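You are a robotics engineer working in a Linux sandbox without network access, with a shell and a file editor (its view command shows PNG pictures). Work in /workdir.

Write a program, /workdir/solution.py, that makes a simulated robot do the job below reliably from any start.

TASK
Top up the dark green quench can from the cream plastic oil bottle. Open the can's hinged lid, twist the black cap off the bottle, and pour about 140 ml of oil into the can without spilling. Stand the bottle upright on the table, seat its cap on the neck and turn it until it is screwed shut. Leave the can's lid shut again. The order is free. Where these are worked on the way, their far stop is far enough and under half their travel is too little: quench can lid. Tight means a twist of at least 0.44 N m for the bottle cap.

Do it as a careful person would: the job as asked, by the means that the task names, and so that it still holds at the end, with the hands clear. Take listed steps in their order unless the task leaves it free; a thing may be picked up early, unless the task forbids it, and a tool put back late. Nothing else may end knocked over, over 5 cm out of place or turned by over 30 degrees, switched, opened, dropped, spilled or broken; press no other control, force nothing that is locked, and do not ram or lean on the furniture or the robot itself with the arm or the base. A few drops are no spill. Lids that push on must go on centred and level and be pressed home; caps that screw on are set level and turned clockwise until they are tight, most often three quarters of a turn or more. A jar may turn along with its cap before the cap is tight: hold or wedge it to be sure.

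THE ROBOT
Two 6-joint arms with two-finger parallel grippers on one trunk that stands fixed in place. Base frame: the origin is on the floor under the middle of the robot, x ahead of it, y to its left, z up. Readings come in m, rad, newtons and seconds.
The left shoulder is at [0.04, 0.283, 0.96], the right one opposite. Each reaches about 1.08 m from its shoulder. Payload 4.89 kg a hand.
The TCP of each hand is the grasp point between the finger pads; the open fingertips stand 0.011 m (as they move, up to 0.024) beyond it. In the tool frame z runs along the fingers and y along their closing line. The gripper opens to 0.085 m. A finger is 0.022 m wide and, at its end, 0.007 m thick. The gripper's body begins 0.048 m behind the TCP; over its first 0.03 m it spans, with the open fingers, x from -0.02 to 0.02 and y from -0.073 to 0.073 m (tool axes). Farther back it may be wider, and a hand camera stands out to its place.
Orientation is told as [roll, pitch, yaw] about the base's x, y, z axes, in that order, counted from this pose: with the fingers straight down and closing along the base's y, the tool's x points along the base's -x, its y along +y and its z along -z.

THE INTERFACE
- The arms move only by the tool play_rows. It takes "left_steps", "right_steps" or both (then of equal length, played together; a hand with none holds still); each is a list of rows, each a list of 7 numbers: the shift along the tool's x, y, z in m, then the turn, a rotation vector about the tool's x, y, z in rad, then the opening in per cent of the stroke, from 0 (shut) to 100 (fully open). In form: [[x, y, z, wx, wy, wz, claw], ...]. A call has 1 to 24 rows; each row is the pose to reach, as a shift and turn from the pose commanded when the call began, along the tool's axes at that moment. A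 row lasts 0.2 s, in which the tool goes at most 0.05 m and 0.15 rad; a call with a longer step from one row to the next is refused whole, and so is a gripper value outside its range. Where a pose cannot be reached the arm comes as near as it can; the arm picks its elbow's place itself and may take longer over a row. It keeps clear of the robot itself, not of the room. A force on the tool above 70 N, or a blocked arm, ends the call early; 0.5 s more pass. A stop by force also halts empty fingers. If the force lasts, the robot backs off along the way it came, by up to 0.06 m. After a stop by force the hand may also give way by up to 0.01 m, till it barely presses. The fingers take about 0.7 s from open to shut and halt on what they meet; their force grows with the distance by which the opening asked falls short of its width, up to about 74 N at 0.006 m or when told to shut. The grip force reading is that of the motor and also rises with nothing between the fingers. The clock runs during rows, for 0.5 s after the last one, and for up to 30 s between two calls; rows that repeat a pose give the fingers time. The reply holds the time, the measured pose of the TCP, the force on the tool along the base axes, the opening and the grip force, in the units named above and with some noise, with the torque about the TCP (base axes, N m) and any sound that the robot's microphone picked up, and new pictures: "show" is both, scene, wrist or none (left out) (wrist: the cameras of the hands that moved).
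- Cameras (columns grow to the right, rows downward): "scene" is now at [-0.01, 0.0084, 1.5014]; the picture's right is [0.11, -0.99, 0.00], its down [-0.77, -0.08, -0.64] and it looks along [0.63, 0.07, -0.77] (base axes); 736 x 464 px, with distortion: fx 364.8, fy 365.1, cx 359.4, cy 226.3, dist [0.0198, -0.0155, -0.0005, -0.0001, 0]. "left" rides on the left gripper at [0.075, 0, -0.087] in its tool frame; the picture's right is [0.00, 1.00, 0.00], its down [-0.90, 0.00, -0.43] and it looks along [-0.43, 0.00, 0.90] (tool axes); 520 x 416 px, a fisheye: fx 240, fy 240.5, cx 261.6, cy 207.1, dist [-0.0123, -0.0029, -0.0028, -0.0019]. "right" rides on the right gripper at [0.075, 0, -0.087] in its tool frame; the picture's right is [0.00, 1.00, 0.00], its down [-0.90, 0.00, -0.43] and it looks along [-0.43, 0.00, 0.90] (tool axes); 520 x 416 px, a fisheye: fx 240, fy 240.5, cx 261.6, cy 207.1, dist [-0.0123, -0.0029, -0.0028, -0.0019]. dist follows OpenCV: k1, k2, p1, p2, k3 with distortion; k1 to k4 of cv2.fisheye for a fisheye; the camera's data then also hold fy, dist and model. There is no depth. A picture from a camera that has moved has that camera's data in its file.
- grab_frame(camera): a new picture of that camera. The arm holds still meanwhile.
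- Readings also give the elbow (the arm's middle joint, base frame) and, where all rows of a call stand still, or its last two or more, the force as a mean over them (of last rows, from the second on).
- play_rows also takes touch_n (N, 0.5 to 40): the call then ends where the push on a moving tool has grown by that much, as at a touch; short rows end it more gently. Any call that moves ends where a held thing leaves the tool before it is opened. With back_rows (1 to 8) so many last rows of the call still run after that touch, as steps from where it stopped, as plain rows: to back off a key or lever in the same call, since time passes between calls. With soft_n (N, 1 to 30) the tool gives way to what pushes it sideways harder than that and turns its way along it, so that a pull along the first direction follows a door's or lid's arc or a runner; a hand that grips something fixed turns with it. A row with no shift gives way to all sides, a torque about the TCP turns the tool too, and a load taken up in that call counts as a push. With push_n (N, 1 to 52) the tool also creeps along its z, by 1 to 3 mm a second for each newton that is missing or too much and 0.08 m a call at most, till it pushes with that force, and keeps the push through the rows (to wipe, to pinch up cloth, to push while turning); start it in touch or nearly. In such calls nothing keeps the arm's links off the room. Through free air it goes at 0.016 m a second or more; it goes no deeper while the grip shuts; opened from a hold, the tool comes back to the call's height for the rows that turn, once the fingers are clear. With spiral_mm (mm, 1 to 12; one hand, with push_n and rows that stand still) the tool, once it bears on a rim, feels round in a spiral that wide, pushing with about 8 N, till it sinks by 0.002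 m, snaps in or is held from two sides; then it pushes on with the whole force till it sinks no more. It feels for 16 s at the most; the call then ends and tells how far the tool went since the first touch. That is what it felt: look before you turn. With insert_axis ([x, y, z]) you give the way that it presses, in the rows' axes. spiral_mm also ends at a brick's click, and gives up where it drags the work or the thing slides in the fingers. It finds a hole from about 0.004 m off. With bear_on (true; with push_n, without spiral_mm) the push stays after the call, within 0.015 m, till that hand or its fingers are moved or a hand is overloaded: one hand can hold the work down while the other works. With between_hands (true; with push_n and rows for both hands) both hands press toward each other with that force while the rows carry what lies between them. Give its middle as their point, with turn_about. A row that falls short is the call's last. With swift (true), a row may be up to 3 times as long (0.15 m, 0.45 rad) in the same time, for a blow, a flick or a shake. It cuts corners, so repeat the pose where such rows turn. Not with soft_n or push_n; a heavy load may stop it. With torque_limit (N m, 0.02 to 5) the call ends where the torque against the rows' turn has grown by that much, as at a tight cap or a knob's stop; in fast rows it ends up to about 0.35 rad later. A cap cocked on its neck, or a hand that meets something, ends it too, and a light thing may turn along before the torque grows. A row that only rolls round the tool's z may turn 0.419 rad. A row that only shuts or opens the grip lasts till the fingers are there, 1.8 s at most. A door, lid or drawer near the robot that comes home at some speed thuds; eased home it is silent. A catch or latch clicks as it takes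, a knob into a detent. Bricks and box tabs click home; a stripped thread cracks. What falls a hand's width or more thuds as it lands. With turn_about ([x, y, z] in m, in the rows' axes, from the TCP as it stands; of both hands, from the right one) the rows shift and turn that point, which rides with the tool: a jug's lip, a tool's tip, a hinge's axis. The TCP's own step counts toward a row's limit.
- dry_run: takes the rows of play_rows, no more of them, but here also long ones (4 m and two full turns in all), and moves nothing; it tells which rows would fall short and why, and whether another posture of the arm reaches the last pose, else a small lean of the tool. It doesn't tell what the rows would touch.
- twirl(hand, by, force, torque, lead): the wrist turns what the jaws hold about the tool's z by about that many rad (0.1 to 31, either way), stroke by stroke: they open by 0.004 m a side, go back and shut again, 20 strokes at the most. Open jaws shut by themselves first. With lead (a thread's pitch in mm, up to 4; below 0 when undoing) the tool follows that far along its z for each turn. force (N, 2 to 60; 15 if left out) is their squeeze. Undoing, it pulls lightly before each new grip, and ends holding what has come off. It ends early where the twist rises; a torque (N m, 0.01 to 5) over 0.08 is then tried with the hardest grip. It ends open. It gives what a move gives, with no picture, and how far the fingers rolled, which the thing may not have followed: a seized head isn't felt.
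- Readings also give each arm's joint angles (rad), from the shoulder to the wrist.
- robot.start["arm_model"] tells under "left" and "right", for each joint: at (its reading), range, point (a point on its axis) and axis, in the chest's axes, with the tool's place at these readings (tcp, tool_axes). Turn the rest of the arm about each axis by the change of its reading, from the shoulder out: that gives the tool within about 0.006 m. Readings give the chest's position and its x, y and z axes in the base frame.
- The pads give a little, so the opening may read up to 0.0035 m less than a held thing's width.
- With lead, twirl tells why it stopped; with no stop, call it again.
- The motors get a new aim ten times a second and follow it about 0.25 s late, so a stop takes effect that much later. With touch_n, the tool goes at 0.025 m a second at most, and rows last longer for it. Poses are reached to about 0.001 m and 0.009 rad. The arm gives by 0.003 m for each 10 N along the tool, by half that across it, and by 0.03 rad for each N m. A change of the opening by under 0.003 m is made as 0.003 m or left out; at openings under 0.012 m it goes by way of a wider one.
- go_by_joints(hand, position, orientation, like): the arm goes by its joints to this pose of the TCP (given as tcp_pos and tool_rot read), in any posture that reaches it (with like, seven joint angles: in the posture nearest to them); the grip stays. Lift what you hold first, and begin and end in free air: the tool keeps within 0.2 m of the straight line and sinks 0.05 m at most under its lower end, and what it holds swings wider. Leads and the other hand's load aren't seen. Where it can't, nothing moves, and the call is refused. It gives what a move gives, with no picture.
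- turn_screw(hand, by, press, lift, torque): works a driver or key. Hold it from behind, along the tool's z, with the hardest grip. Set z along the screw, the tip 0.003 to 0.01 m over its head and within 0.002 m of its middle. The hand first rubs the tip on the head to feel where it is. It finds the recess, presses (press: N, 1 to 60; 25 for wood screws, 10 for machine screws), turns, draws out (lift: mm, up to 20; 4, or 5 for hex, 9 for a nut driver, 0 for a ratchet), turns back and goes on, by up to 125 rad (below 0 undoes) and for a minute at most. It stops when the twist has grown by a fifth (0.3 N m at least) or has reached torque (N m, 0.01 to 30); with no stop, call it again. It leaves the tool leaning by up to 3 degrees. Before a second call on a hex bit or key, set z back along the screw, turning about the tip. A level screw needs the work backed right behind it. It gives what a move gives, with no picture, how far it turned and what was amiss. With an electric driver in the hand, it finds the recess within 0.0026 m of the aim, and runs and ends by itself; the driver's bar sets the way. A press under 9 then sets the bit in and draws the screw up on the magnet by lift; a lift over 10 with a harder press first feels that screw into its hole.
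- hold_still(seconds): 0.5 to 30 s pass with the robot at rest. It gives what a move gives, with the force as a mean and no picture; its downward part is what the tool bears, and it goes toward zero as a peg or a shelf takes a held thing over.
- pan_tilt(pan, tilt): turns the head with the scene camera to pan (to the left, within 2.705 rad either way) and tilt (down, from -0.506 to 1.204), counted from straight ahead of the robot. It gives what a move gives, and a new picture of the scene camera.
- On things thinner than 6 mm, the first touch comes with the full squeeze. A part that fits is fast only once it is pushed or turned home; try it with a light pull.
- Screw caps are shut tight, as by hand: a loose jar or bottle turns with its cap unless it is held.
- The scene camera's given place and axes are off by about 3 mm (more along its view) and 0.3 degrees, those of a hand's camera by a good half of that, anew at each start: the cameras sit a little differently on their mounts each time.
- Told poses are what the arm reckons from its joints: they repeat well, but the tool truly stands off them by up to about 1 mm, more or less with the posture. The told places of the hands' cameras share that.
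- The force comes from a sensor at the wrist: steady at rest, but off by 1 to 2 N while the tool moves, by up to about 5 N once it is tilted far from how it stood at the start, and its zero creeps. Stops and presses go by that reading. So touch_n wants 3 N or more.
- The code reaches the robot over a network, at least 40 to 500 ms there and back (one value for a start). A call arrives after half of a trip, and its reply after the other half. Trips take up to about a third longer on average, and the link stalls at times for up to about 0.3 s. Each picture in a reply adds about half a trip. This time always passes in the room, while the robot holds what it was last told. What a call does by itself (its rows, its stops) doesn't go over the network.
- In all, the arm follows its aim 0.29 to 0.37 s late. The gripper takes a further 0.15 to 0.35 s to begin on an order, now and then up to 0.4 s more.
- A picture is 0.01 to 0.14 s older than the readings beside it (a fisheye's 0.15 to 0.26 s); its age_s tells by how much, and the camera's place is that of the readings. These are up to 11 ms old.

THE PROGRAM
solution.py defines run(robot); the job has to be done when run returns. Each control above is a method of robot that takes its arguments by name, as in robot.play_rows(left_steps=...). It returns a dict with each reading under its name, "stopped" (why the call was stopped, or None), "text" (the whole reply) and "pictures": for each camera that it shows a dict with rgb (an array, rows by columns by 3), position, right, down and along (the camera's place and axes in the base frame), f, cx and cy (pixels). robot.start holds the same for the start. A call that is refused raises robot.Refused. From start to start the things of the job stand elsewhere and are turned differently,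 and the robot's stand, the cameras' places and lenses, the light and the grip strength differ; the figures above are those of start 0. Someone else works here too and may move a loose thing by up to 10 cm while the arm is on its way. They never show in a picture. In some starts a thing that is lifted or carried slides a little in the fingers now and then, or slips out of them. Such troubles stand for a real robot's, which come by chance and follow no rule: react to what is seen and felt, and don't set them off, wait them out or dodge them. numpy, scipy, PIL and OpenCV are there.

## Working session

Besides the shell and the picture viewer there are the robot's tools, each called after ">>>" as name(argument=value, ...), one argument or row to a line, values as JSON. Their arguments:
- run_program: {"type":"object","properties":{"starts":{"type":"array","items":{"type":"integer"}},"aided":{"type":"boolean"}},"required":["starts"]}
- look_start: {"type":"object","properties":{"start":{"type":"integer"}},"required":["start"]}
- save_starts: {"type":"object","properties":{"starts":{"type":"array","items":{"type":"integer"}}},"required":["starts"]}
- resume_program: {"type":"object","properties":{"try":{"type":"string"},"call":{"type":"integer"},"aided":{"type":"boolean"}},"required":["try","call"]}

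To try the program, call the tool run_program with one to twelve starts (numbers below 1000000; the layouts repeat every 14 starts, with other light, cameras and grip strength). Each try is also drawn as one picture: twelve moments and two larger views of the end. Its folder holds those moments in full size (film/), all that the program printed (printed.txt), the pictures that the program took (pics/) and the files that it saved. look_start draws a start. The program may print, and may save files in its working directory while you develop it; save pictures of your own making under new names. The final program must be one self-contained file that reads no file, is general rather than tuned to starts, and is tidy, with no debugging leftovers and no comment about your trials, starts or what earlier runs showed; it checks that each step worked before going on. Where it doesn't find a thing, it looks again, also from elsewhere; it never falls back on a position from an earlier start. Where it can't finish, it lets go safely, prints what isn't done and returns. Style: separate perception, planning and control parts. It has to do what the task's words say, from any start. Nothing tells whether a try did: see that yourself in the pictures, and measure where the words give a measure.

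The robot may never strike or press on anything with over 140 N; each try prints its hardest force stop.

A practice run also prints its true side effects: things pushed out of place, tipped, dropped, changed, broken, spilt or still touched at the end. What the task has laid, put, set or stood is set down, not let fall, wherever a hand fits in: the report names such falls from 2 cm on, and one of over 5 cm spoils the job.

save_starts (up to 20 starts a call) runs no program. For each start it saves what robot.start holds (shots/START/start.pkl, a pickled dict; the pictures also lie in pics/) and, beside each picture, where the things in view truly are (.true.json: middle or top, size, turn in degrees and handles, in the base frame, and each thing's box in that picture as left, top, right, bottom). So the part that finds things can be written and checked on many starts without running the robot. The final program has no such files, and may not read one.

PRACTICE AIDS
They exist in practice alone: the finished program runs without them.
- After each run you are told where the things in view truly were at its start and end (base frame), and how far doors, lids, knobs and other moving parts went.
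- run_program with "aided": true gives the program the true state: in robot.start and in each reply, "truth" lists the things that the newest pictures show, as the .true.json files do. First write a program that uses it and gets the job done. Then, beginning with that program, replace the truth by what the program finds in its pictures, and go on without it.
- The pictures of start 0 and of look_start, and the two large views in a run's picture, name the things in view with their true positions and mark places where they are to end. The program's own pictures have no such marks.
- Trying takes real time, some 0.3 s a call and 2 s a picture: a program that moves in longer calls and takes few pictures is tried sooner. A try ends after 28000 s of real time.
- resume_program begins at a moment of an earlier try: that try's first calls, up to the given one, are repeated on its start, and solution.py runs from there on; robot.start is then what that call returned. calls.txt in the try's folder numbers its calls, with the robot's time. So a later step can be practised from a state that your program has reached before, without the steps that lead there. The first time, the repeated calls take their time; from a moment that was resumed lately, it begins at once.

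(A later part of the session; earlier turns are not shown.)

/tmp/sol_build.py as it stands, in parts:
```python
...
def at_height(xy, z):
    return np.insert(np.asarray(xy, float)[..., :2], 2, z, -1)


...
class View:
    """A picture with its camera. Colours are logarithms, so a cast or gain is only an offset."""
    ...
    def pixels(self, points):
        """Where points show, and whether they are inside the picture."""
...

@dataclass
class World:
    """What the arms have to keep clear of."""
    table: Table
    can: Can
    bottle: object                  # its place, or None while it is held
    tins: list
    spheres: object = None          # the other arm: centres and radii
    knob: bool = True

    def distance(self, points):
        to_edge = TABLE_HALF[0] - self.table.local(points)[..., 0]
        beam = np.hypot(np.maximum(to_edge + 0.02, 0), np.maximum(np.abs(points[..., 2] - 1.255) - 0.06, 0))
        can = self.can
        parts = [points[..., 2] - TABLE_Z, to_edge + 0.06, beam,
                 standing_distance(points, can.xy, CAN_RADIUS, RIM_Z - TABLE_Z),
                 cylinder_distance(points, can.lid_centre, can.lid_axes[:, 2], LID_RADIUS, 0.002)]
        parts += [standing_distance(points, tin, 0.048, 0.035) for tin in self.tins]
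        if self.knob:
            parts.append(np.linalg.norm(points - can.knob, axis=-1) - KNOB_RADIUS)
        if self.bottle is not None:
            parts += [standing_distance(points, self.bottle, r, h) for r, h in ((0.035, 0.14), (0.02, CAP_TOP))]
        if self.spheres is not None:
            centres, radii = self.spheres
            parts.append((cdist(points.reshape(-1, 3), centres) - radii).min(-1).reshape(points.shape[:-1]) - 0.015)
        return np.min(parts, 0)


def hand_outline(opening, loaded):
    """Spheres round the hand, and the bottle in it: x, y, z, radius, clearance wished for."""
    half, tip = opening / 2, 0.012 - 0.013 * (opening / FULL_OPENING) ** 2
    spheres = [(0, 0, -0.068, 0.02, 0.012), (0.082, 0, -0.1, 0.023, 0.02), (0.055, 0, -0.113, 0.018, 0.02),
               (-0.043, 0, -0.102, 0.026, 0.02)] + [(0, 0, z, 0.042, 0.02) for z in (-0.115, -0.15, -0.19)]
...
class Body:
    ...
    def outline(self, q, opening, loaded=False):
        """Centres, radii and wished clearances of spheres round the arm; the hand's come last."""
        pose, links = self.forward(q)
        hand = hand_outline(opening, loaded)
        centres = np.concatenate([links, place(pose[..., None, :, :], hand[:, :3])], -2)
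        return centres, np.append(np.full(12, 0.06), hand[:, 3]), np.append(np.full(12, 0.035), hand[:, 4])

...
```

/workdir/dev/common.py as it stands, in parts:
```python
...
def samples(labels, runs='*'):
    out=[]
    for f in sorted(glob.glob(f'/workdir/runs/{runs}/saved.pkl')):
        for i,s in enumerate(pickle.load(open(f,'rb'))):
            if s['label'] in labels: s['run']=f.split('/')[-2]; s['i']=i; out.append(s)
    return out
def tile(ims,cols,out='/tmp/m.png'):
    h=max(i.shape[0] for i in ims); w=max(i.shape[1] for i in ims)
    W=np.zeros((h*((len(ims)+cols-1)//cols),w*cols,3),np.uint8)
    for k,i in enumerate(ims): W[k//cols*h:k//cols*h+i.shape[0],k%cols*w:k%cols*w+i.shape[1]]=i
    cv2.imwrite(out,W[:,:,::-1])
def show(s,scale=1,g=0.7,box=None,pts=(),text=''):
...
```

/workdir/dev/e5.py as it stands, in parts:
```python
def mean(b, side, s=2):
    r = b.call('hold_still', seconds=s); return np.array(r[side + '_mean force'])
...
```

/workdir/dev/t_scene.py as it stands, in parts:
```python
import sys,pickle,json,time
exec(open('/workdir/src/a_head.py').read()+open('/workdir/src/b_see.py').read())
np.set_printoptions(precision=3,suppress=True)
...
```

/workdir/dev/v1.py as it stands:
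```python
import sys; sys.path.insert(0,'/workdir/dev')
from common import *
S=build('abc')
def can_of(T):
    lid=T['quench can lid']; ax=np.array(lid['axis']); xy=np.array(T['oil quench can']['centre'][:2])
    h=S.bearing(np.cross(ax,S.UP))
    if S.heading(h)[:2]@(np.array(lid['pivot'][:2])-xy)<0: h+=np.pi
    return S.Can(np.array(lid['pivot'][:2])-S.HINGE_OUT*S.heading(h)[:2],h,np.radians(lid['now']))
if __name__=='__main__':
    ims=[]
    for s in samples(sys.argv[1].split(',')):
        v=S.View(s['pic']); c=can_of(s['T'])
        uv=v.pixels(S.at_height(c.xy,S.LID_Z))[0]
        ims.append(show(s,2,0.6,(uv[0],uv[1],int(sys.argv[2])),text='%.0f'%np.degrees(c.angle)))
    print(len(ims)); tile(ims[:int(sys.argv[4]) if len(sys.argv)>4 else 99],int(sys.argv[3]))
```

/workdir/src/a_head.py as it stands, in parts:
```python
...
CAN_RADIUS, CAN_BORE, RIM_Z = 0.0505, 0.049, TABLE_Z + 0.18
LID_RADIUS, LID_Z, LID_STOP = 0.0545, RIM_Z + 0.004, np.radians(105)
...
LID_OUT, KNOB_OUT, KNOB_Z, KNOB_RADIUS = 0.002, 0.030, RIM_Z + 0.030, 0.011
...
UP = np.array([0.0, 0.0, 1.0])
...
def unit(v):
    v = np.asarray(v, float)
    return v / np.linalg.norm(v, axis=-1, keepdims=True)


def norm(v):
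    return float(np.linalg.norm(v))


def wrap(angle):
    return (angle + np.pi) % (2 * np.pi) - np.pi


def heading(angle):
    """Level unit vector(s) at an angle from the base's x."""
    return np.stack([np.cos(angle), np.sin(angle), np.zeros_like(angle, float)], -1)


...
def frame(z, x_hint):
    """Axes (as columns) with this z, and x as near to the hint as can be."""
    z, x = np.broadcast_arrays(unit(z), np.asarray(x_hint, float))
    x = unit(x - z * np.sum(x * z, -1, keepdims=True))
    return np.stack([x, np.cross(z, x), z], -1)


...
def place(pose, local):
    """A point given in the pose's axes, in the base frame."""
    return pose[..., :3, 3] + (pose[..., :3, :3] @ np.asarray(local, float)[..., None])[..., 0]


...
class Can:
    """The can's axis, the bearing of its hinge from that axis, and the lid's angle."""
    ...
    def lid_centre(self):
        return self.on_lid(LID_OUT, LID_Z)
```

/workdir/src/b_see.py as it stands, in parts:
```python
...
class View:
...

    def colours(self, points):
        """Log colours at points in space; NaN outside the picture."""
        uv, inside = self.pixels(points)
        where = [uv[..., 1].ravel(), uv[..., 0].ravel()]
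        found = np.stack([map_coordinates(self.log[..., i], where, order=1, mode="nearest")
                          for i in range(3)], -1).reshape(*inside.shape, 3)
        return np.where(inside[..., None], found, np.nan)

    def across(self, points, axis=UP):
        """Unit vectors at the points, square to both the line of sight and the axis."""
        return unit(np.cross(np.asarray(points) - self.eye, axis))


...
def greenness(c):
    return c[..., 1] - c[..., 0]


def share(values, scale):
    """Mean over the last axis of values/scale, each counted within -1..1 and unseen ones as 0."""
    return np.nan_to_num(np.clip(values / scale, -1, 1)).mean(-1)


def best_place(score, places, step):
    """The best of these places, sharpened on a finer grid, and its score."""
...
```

View /tmp/m1.png

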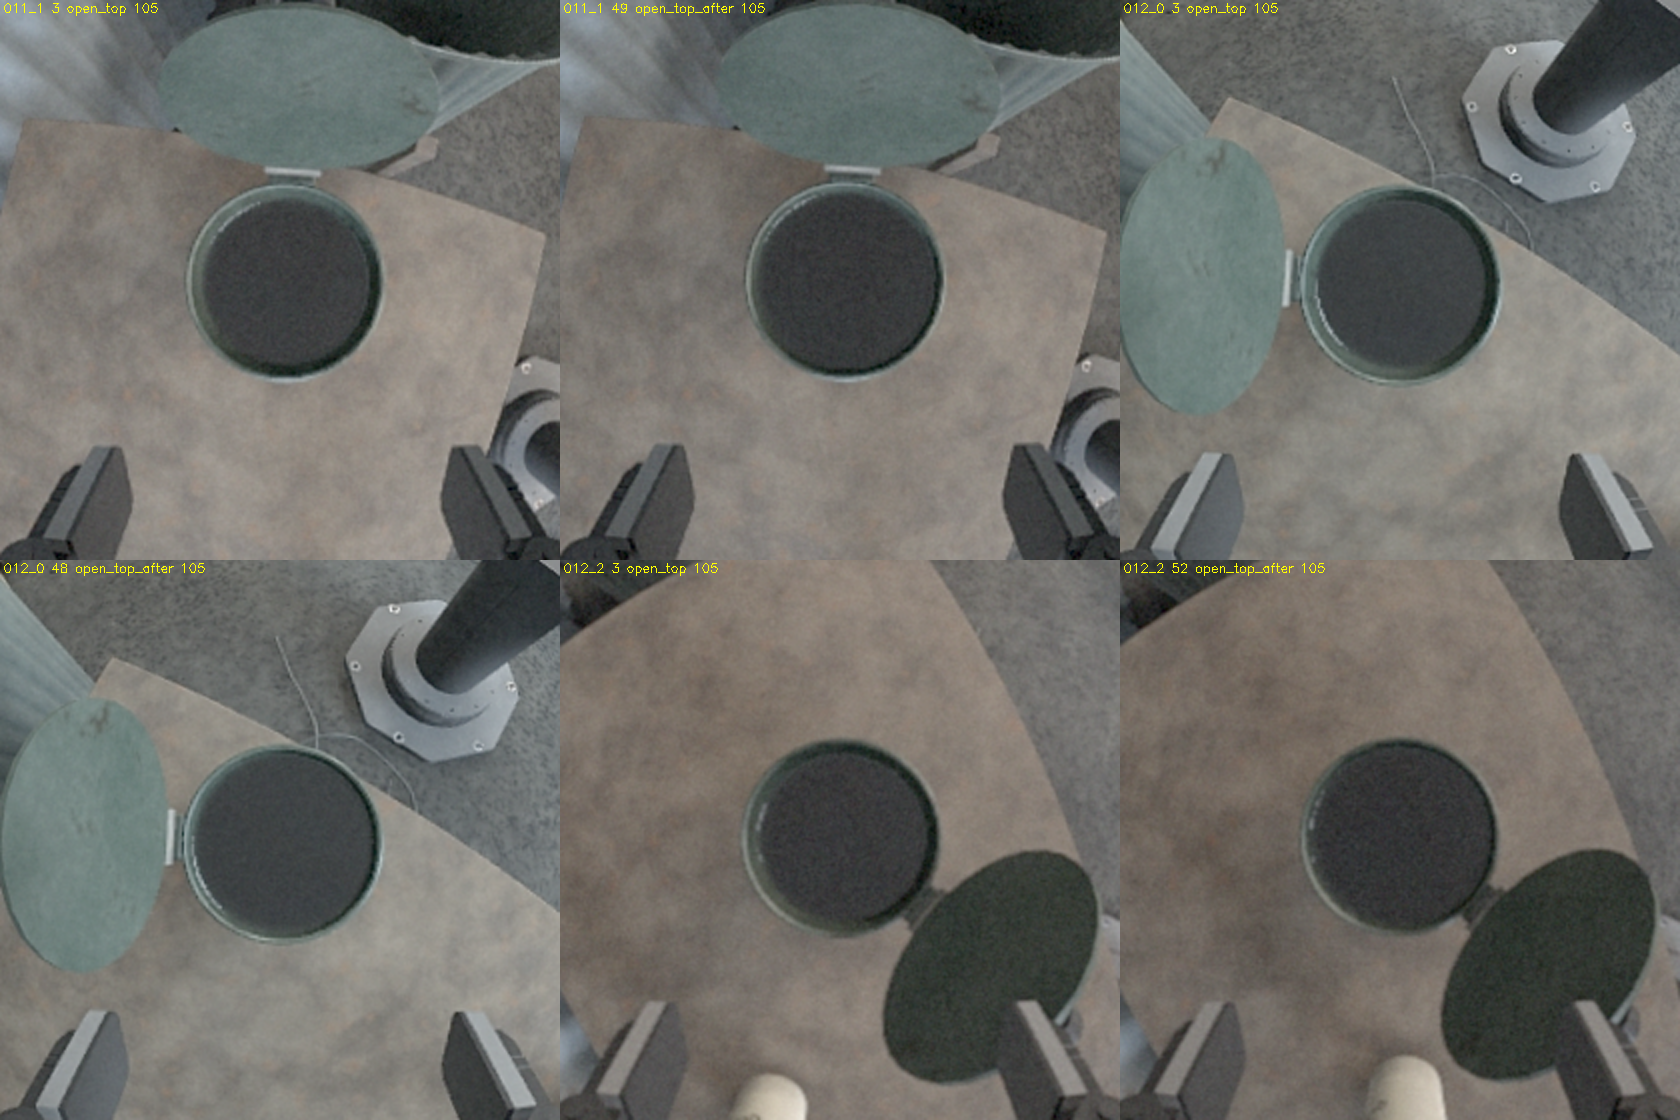

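View /tmp/m.png

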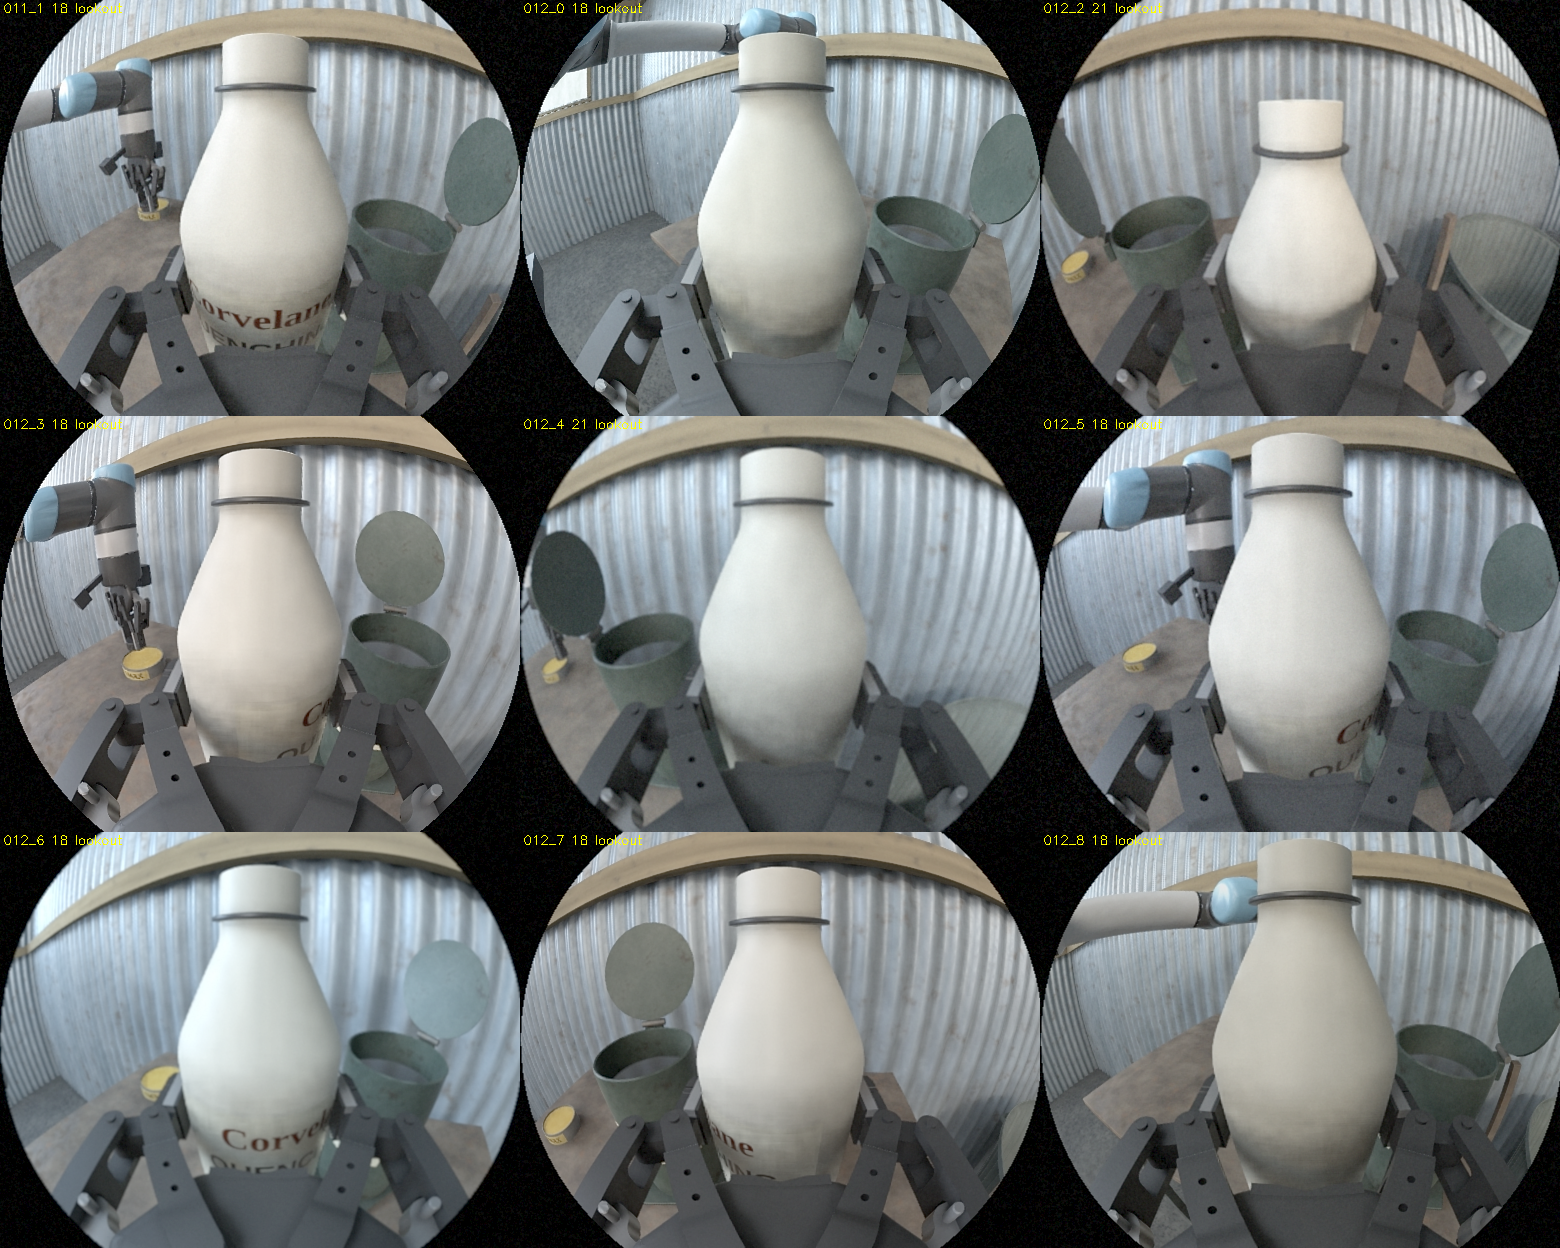

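```bash
cd /workdir && python - <<'EOF'
import sys; sys.path.insert(0,'/workdir/dev')
from common import *
from v1 import S, can_of
ims=[]
for run in ['011_start1','012_start2','012_start3','012_start4','012_start6']:
    ss=samples(['pour'],run)
    print(run,[round(s['tilt'],1) for s in ss])
    pick=[ss[1],ss[len(ss)//2],ss[-4],ss[-2],ss[-1]]
    for s in pick:
        v=S.View(s['pic']); c=can_of(s['T'])
        uv=v.pixels(S.at_height(c.xy,S.RIM_Z))[0]
        ims.append(show(s,1.5,0.6,(uv[0],uv[1],110),text='%.0f'%s['tilt']))
tile(ims,5)
EOF
```

```text
011_start1 [0.0, 45, 48, 51, 54, 57, 60, 63, 66, 69, 72, 75, 78, 81, 81.7, 83.2, 84.7, 86.2, 71.2, 45]
012_start2 [0.0, 51, 54, 57, 60, 63, 66, 69, 72, 75, 78, 81, 84, 87, 87.7, 89.2, 89.9, 91.4, 76.4, 45]
012_start3 [0.0, 51, 54, 57, 60, 63, 66, 69, 72, 75, 78, 81, 84, 85.5, 87.0, 87.7, 89.2, 90.7, 75.7, 45]
012_start4 [0.0, 51, 54, 57, 60, 63, 66, 69, 72, 75, 78, 81, 84, 84.7, 85.4, 86.9, 88.4, 73.4, 45]
012_start6 [0.0, 51, 54, 57, 60, 63, 66, 69, 72, 75, 78, 81, 84, 87, 87.7, 89.2, 90.7, 75.7, 45]
```

View /tmp/m.png

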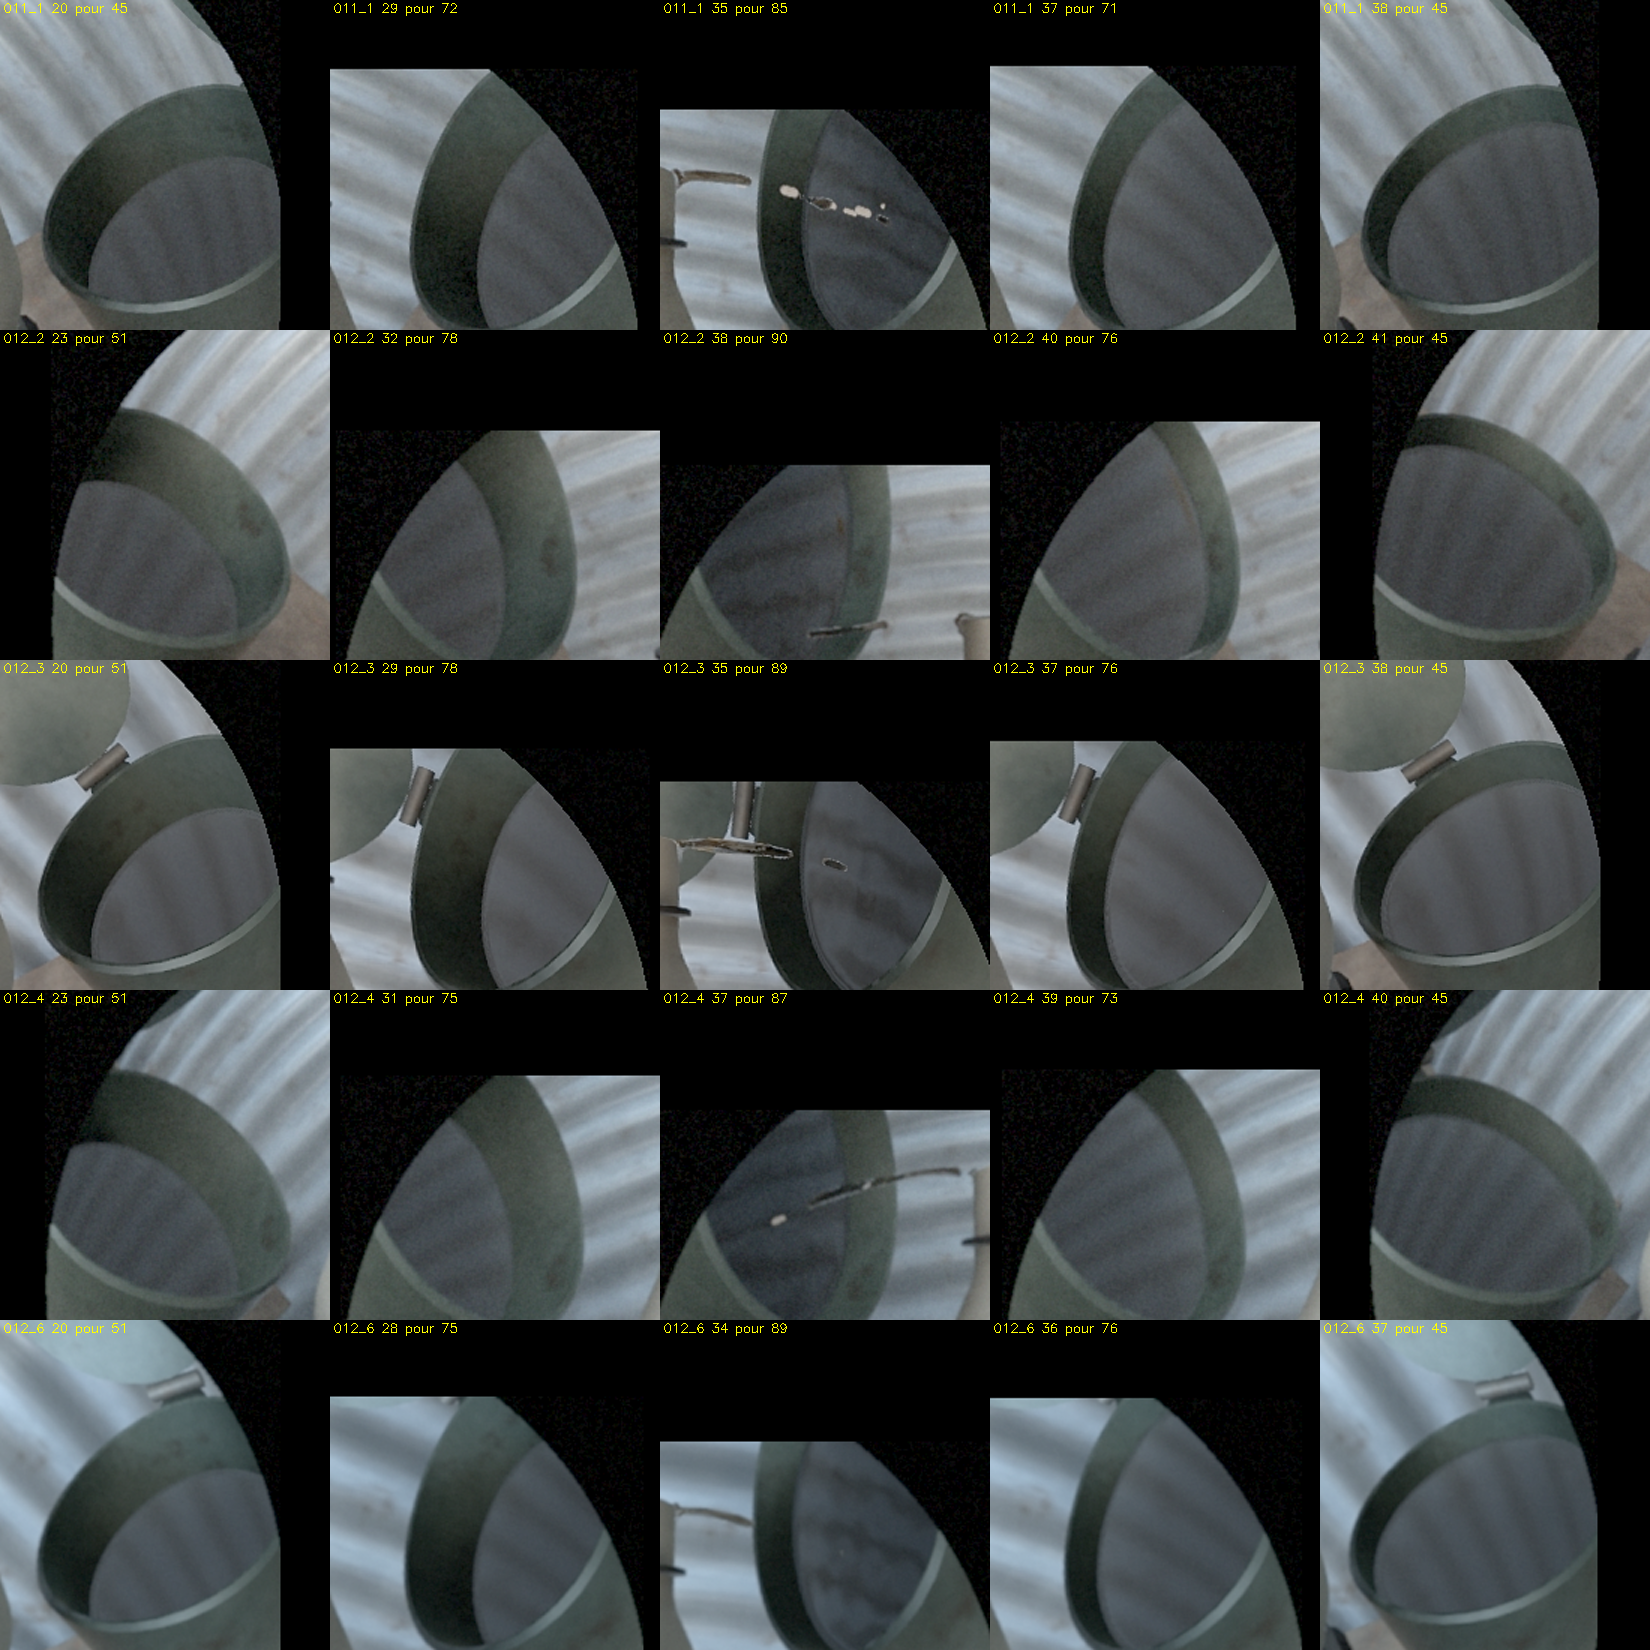

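```bash
cd /workdir && python - <<'EOF'
import re
s=open('src/b_see.py').read()
old=s[s.index("    def colours(self, points):"):s.index("    def across(")]
new='''    def sample(self, uv):
        """Log colours at pixels."""
        where = [uv[..., 1].ravel(), uv[..., 0].ravel()]
        return np.stack([map_coordinates(self.log[..., i], where, order=1, mode="nearest")
                         for i in range(3)], -1).reshape(*uv.shape[:-1], 3)

    def colours(self, points):
        """Log colours at points in space; NaN outside the picture."""
        uv, inside = self.pixels(points)
        return np.where(inside[..., None], self.sample(uv), np.nan)

    def trace(self, line):
        """Pixels of a line in space, its normals in the picture, and which of its points show."""
        uv, inside = self.pixels(line)
        return uv, unit(np.gradient(uv, axis=-2)[..., ::-1] * [1, -1] + 1e-9), inside

'''
s=s.replace(old,new)
open('src/b_see.py','w').write(s)
EOF
cat > src/b_see2.py <<'EOF'
TONES = np.array([[1 / 3, 1 / 3, 1 / 3], [-1.2, 2.4, -1.2], [1.2, 0.0, -1.2]]).T    # edges in light and in hue


def contrast(view, lines, gap):
    """How much of the lines runs between unlike colours `gap` pixels to either side, from 0 to 1."""
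    parts = []
    for line in lines:
        uv, normal, inside = view.trace(line)
        step = (view.sample(uv + gap * normal) - view.sample(uv - gap * normal)) @ TONES
        parts.append(np.where(inside, np.tanh(np.linalg.norm(step, axis=-1) / 0.4), 0.3))
    return np.concatenate(parts, -1).mean(-1)


def nearest_edges(view, line, reach):
    """For each point of the line: the pixel of the clearest edge within reach, its normal, its weight."""
    uv, normal, inside = view.trace(line)
    offsets = np.arange(-reach - 2, reach + 2.01, 0.25)
    tones = view.sample(uv[:, None] + offsets[:, None] * normal[:, None]) @ TONES
    slope = gaussian_filter1d(gaussian_filter1d(tones, 0.8, axis=0), 2.0, axis=1, order=1, mode="nearest")
    strength = 4 * np.linalg.norm(slope, axis=-1)
    peak = (strength >= np.roll(strength, 1, 1)) & (strength >= np.roll(strength, -1, 1)) & (np.abs(offsets) <= reach)
    strength = np.tanh(strength * peak / 0.15)
    best = np.argmax(strength * np.exp(-0.5 * (offsets / reach) ** 2), 1)
    return uv + offsets[best, None] * normal, normal, inside * np.minimum(2 * strength[np.arange(len(uv)), best], 1)


def fit_outline(views, outline, guess, leeway, reaches=(6, 3, 2)):
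    """The values with which outline(values, eye), a list of lines in space, lies on the pictures' edges.

    Also returns the share of the lines' points in view that have an edge within a pixel.
    """
    def misses(values):
        lines = [view.pixels(line)[0] for view in views for line in outline(values, view.eye)]
        return np.sum((np.concatenate(lines) - edges) * normals, -1)

    def residuals(steps):
        return np.append(weights * misses(guess + steps * leeway), steps / 2)

    guess, leeway = np.asarray(guess, float), np.asarray(leeway, float)
    steps = np.zeros(len(guess))
    for reach in reaches:
        found = [nearest_edges(view, line, reach) for view in views
                 for line in outline(guess + steps * leeway, view.eye)]
        edges, normals, weights = (np.concatenate(part) for part in zip(*found))
        steps = least_squares(residuals, steps, loss="cauchy", f_scale=reach / 4, max_nfev=12).x
    values = guess + steps * leeway
    return values, np.sum((np.abs(misses(values)) < 1) & (weights > 0.5)) / max(np.sum(weights > 0), 20)


def arc(centre, axes, radius, count, half_span=np.pi):
    """Points of a circle in the plane of the first two axes, to either side of the first."""
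    return centre + radius * heading(np.linspace(-half_span, half_span, count)) @ axes.T


def square_grid(reach, step):
    ticks = np.arange(-reach, reach + 1e-9, step)
    return np.stack(np.meshgrid(ticks, ticks), -1).reshape(-1, 2)


def slide_over(view, lines, reach, bonus):
    """The level shift within reach that lays the lines on edges best; `bonus` adds to each shift's score."""
    def score(shifts):
        shifts = at_height(shifts, 0.0)[:, None]
        return contrast(view, [line[::2] + shifts for line in lines], 3.0) + bonus(shifts)

    return best_place(score, square_grid(reach, 0.003), 0.003)[0]


def can_outline(can, eye):
    """The lid's edge, the hinge's pin, and the knob or the rim, whichever shows."""
    axes = can.lid_axes
    beside = PIN_RADIUS * unit(np.cross(can.pivot - eye, axes[:, 1]))
    pin = can.pivot + np.outer(np.linspace(-0.8, 0.8, 8), PIN_HALF * axes[:, 1])
    ends = [can.pivot + s * PIN_HALF * axes[:, 1] + np.outer(np.linspace(-0.5, 0.5, 4), beside) for s in (-1, 1)]
    lines = [arc(can.lid_centre, axes * [-1, 1, 1], LID_RADIUS, 80, 2.8), pin + beside, pin - beside] + ends
    if can.angle > 0.5:
        return lines + [rim_outline(can)]
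    return lines + [arc(can.knob, frame(eye - can.knob, axes[:, 0]), KNOB_RADIUS, 32)]


def rim_outline(can):
    return arc(at_height(can.xy, RIM_Z), frame(UP, -heading(can.hinge)), CAN_RADIUS, 80, 2.8)


def see_shut_can(view, near, reach):
    """The can with its lid shut, seen from above within reach of a place; None if it is not there."""
    edge, inner = (arc(at_height(near, LID_Z), np.eye(3), r, n) for r, n in ((LID_RADIUS, 64), (0.044, 12)))
    middle = near + slide_over(view, [edge], reach, lambda by: 0.3 * share(greenness(view.colours(inner + by)), 0.15))
    cans = [Can(middle + LID_OUT * heading(hinge)[:2], hinge) for hinge in np.radians(np.arange(0, 360, 2))]
    can = max(cans, key=lambda can: contrast(view, can_outline(can, view.eye)[1:], 2.0))
    (x, y, hinge), support = fit_outline([view], lambda v, eye: can_outline(Can(v[:2], v[2]), eye),
                                         [*can.xy, can.hinge], [0.005, 0.005, 0.1])
    return Can((x, y), wrap(hinge)), support
EOF
sed -i 's/^HINGE_OUT, HINGE_Z = .*/&\nPIN_RADIUS, PIN_HALF = 0.0035, 0.014/' src/a_head.py
cat > dev/t_can.py <<'EOF'
import sys; sys.path.insert(0,'/workdir/dev')
from common import *
from v1 import S, can_of
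rng=np.random.default_rng(0); ims=[]
for s in samples(['lid_top']):
    v=S.View(s['pic']); c=can_of(s['T']); t=time.time()
    f,sup=S.see_shut_can(v,c.xy+rng.uniform(-.05,.05,2),0.1)
    print(s['run'],np.round((f.xy-c.xy)*1000,1),'hinge %.1f'%np.degrees(S.wrap(f.hinge-c.hinge)),'knob',np.round((f.knob-s['T']['quench can lid']['handles'][0])*1000,1),'sup %.2f t %.2f'%(sup,time.time()-t))
    uv=v.pixels(S.at_height(c.xy,S.LID_Z))[0]
    ims.append(show(s,3,0.6,(uv[0],uv[1],85),[(v.pixels(l)[0],(255,0,0)) for l in S.can_outline(f,v.eye)]))
tile(ims[:6],3)
EOF
python dev/t_can.py
```

```text
011_start1 [-0.9 -2.1] hinge -0.2 knob [-0.8 -1.4  0. ] sup 0.72 t 0.34
012_start0 [ 1.4 -0.6] hinge 0.1 knob [ 0.8 -0.4  0. ] sup 0.61 t 0.31
012_start2 [-0.9 -0.8] hinge -0.2 knob [-0.5 -0.9  0. ] sup 0.76 t 0.29
012_start3 [ 2.1 -0.7] hinge -0.1 knob [ 2.2 -0.1  0. ] sup 0.67 t 0.33
012_start4 [-0.3  0.9] hinge 0.2 knob [-0.2  0.6  0. ] sup 0.76 t 0.31
012_start5 [-3.3  0. ] hinge -1.3 knob [-2.4 -0.6  0. ] sup 0.59 t 0.33
012_start6 [1.7 0.3] hinge -0.9 knob [ 2.3 -0.5  0. ] sup 0.72 t 0.28
012_start7 [3.1 0.7] hinge -0.2 knob [2.3 0.5 0. ] sup 0.54 t 0.31
012_start8 [-3.4  0.4] hinge -0.5 knob [-3.4  0.4  0. ] sup 0.61 t 0.27
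014_start12 [-0.3 -0.8] hinge 0.2 knob [ 0.  -0.6  0. ] sup 0.57 t 0.31
014_start9 [1.8 2.8] hinge 0.2 knob [1.8 1.9 0. ] sup 0.60 t 0.35
```

View /tmp/m.png

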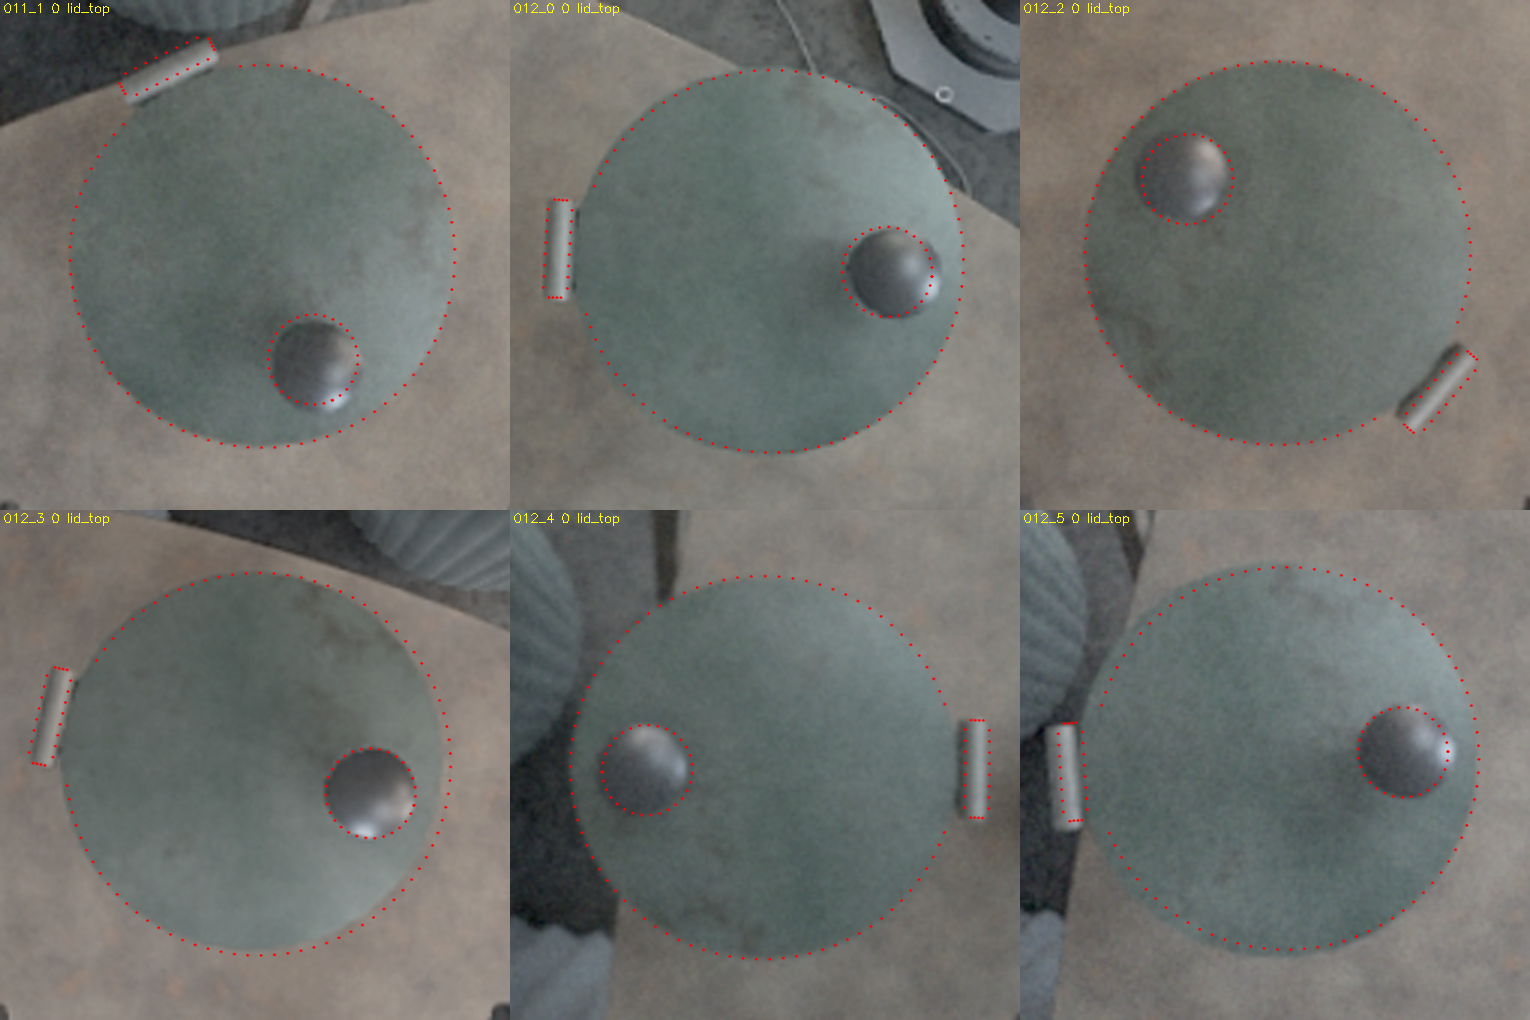

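```bash
cd /workdir && python - <<'EOF'
s=open('src/b_see2.py').read()
old=s[s.index("def fit_outline("):s.index("def arc(")]
new='''@dataclass
class Fit:
    values: np.ndarray
    mount: np.ndarray               # how far the camera sits from its told place, in its own axes
    support: float                  # share of the outline in view that has an edge within a pixel


def fit_outline(views, outline, guess, leeway, mount=(0.0, 0.0, 0.0), reaches=(6, 3, 2)):
    """Find the values with which outline(values, eye), a list of lines in space, lies on the pictures' edges.

    `leeway` and `mount` tell how far the values and the camera's place may be off.
    """
    def lines(steps):
        values = guess + steps * leeway
        return [(view, line - view.axes @ values[-3:]) for view in views for line in outline(values[:-3], view.eye)]

    def misses(steps):
        return np.sum((np.concatenate([view.pixels(line)[0] for view, line in lines(steps)]) - edges) * normals, -1)

    guess, leeway = np.append(guess, np.zeros(3)), np.append(leeway, mount)
    steps = np.zeros(len(guess))
    for reach in reaches:
        found = [nearest_edges(view, line, reach) for view, line in lines(steps)]
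        edges, normals, weights = (np.concatenate(part) for part in zip(*found))
        steps = least_squares(lambda steps: np.append(weights * misses(steps), steps / 2), steps,
                              loss="cauchy", f_scale=reach / 4, max_nfev=12).x
    values = guess + steps * leeway
    near = (np.abs(misses(steps)) < 1) & (weights > 0.5)
    return Fit(values[:-3], values[-3:], near.sum() / max(np.sum(weights > 0), 20))


'''
s=s.replace(old,new)
old=s[s.index("    (x, y, hinge), support = fit_outline"):]
new='''    fit = fit_outline([view], lambda v, eye: can_outline(Can(v[:2], v[2]), eye),
                      [*can.xy, can.hinge], [0.005, 0.005, 0.1], (0, 0, 0.004))
    return Can(fit.values[:2], wrap(fit.values[2])), fit
'''
s=s.replace(old,new)
open('src/b_see2.py','w').write(s)
EOF
cat > dev/cal_can.py <<'EOF'
import sys; sys.path.insert(0,'/workdir/dev')
from common import *
from v1 import S, can_of
np.set_printoptions(precision=2,suppress=True,linewidth=200)
names=['LID_OUT','KNOB_OUT','KNOB_RADIUS','HINGE_OUT','PIN_HALF','PIN_RADIUS']
base=np.array([getattr(S,n) for n in names]); R=[]
for s in samples(['lid_top']):
    for n,b in zip(names,base): setattr(S,n,b)
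    v=S.View(s['pic']); c=can_of(s['T'])
    f,_=S.see_shut_can(v,c.xy,0.02)
    def ol(p,eye):
        for n,b in zip(names,p[3:]): setattr(S,n,b)
        S.LID_OUT=0.0
        return S.can_outline(S.Can(p[:2],p[2]),eye)
    F=S.fit_outline([v],ol,[*f.xy,f.hinge,*base],[.005,.005,.1]+[.003]*len(base),(0,0,.01),(6,4,3,2,2))
    print(s['run'],(F.values[:2]-c.xy)*1000,np.degrees(S.wrap(F.values[2]-c.hinge)).round(1),F.values[3:]*1000,F.mount*1000,round(F.support,2),s['pic']['f']); R.append(np.append(F.values[3:],F.mount))
print(names,np.median(R,0)*1000,np.mean(R,0)*1000)
EOF
python dev/cal_can.py
```

```text
011_start1 [-1.2  -0.53] -0.1 [ 2.   30.49 11.19 59.32 14.57  3.89] [ 0.    0.   -0.93] 1.0 240.0
012_start0 [1.47 0.75] 0.3 [ 2.   30.45 10.93 57.76 14.26  2.44] [0.   0.   2.65] 1.0 240.0
012_start2 [ 1.15 -1.59] 0.0 [ 2.   30.3  11.16 61.11 14.13  2.13] [ 0.    0.   -0.69] 0.99 240.0
012_start3 [ 2.33 -1.39] -0.2 [ 2.   30.64 11.02 59.15 14.23  3.76] [ 0.    0.   -2.58] 0.99 240.0
012_start4 [-0.02 -0.88] 0.2 [ 2.   29.81 10.95 61.29 14.62  2.34] [ 0.    0.   -0.37] 0.98 240.0
012_start5 [-1.55 -0.15] -0.1 [ 2.   28.42  9.59 59.35 14.84  4.02] [0.   0.   6.63] 0.95 240.0
012_start6 [ 2.3  -0.23] -0.8 [ 2.   30.65 11.14 61.57 14.09  1.59] [ 0.    0.   -4.96] 0.99 240.0
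012_start7 [ 2.   -0.02] -0.3 [ 2.   30.34 11.19 59.31 14.16  3.65] [ 0.    0.   -1.82] 0.96 240.0
012_start8 [-2.06  0.42] 0.0 [ 2.   30.43 11.24 57.92 14.32  2.42] [0.   0.   5.97] 0.99 240.0
014_start12 [-0.44 -1.97] 0.2 [ 2.   30.43 11.02 61.14 14.45  1.74] [ 0.    0.   -2.16] 0.99 240.0
014_start9 [1.65 2.55] 0.1 [ 2.   30.56 11.15 61.05 14.38  2.15] [0.   0.   3.54] 1.0 240.0
['LID_OUT', 'KNOB_OUT', 'KNOB_RADIUS', 'HINGE_OUT', 'PIN_HALF', 'PIN_RADIUS'] [ 2.   30.43 11.14 59.35 14.32  2.42  0.    0.   -0.69] [ 2.   30.23 10.96 59.91 14.37  2.74  0.    0.    0.48]
```

```bash
cd /workdir && sed -i 's/^LID_OUT, KNOB_OUT, KNOB_Z, KNOB_RADIUS = .*/KNOB_OUT, KNOB_Z, KNOB_RADIUS = 0.030, RIM_Z + 0.030, 0.011/; s/self.on_lid(LID_OUT, LID_Z)/self.on_lid(0.0, LID_Z)/; s/^PIN_RADIUS, PIN_HALF = .*/PIN_RADIUS, PIN_HALF = 0.004, 0.0142/' src/a_head.py && sed -i 's/Can(middle + LID_OUT \* heading(hinge)\[:2\], hinge)/Can(middle, hinge)/' src/b_see2.py && python - <<'EOF'
import sys; sys.path.insert(0,'/workdir/dev')
from common import *
from v1 import S
ims=[]
def lines(pose,w):
    out=[]
    for s in (-1,1):
        c=np.array([[-.011,w/2,-.026],[-.011,w/2,.011],[.011,w/2,.011],[.011,w/2,-.026],[.011,w/2+.007,-.026],[.011,w/2+.007,.011],[.011,w/2,.011]])*[1,s,1]
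        out+=[S.place(pose,np.linspace(a,b,6)) for a,b in zip(c,c[1:])]
    return out
ss=samples(['lid_top'])
for s in [ss[1],ss[4],ss[5]]:
    v=S.View(s['pic']); print(s['width'])
    for y in (-1,1):
        uv=v.pixels(S.place(s['pose'],[0,y*.045,-.008]))[0]
        ims.append(show(s,5,0.6,(uv[0],uv[1],50),[(v.pixels(l)[0],(255,0,0)) for l in lines(s['pose'],s['width'])]))
tile(ims[::2]+ims[1::2],3)
EOF
```

```text
0.0851
0.0852
0.0852
```

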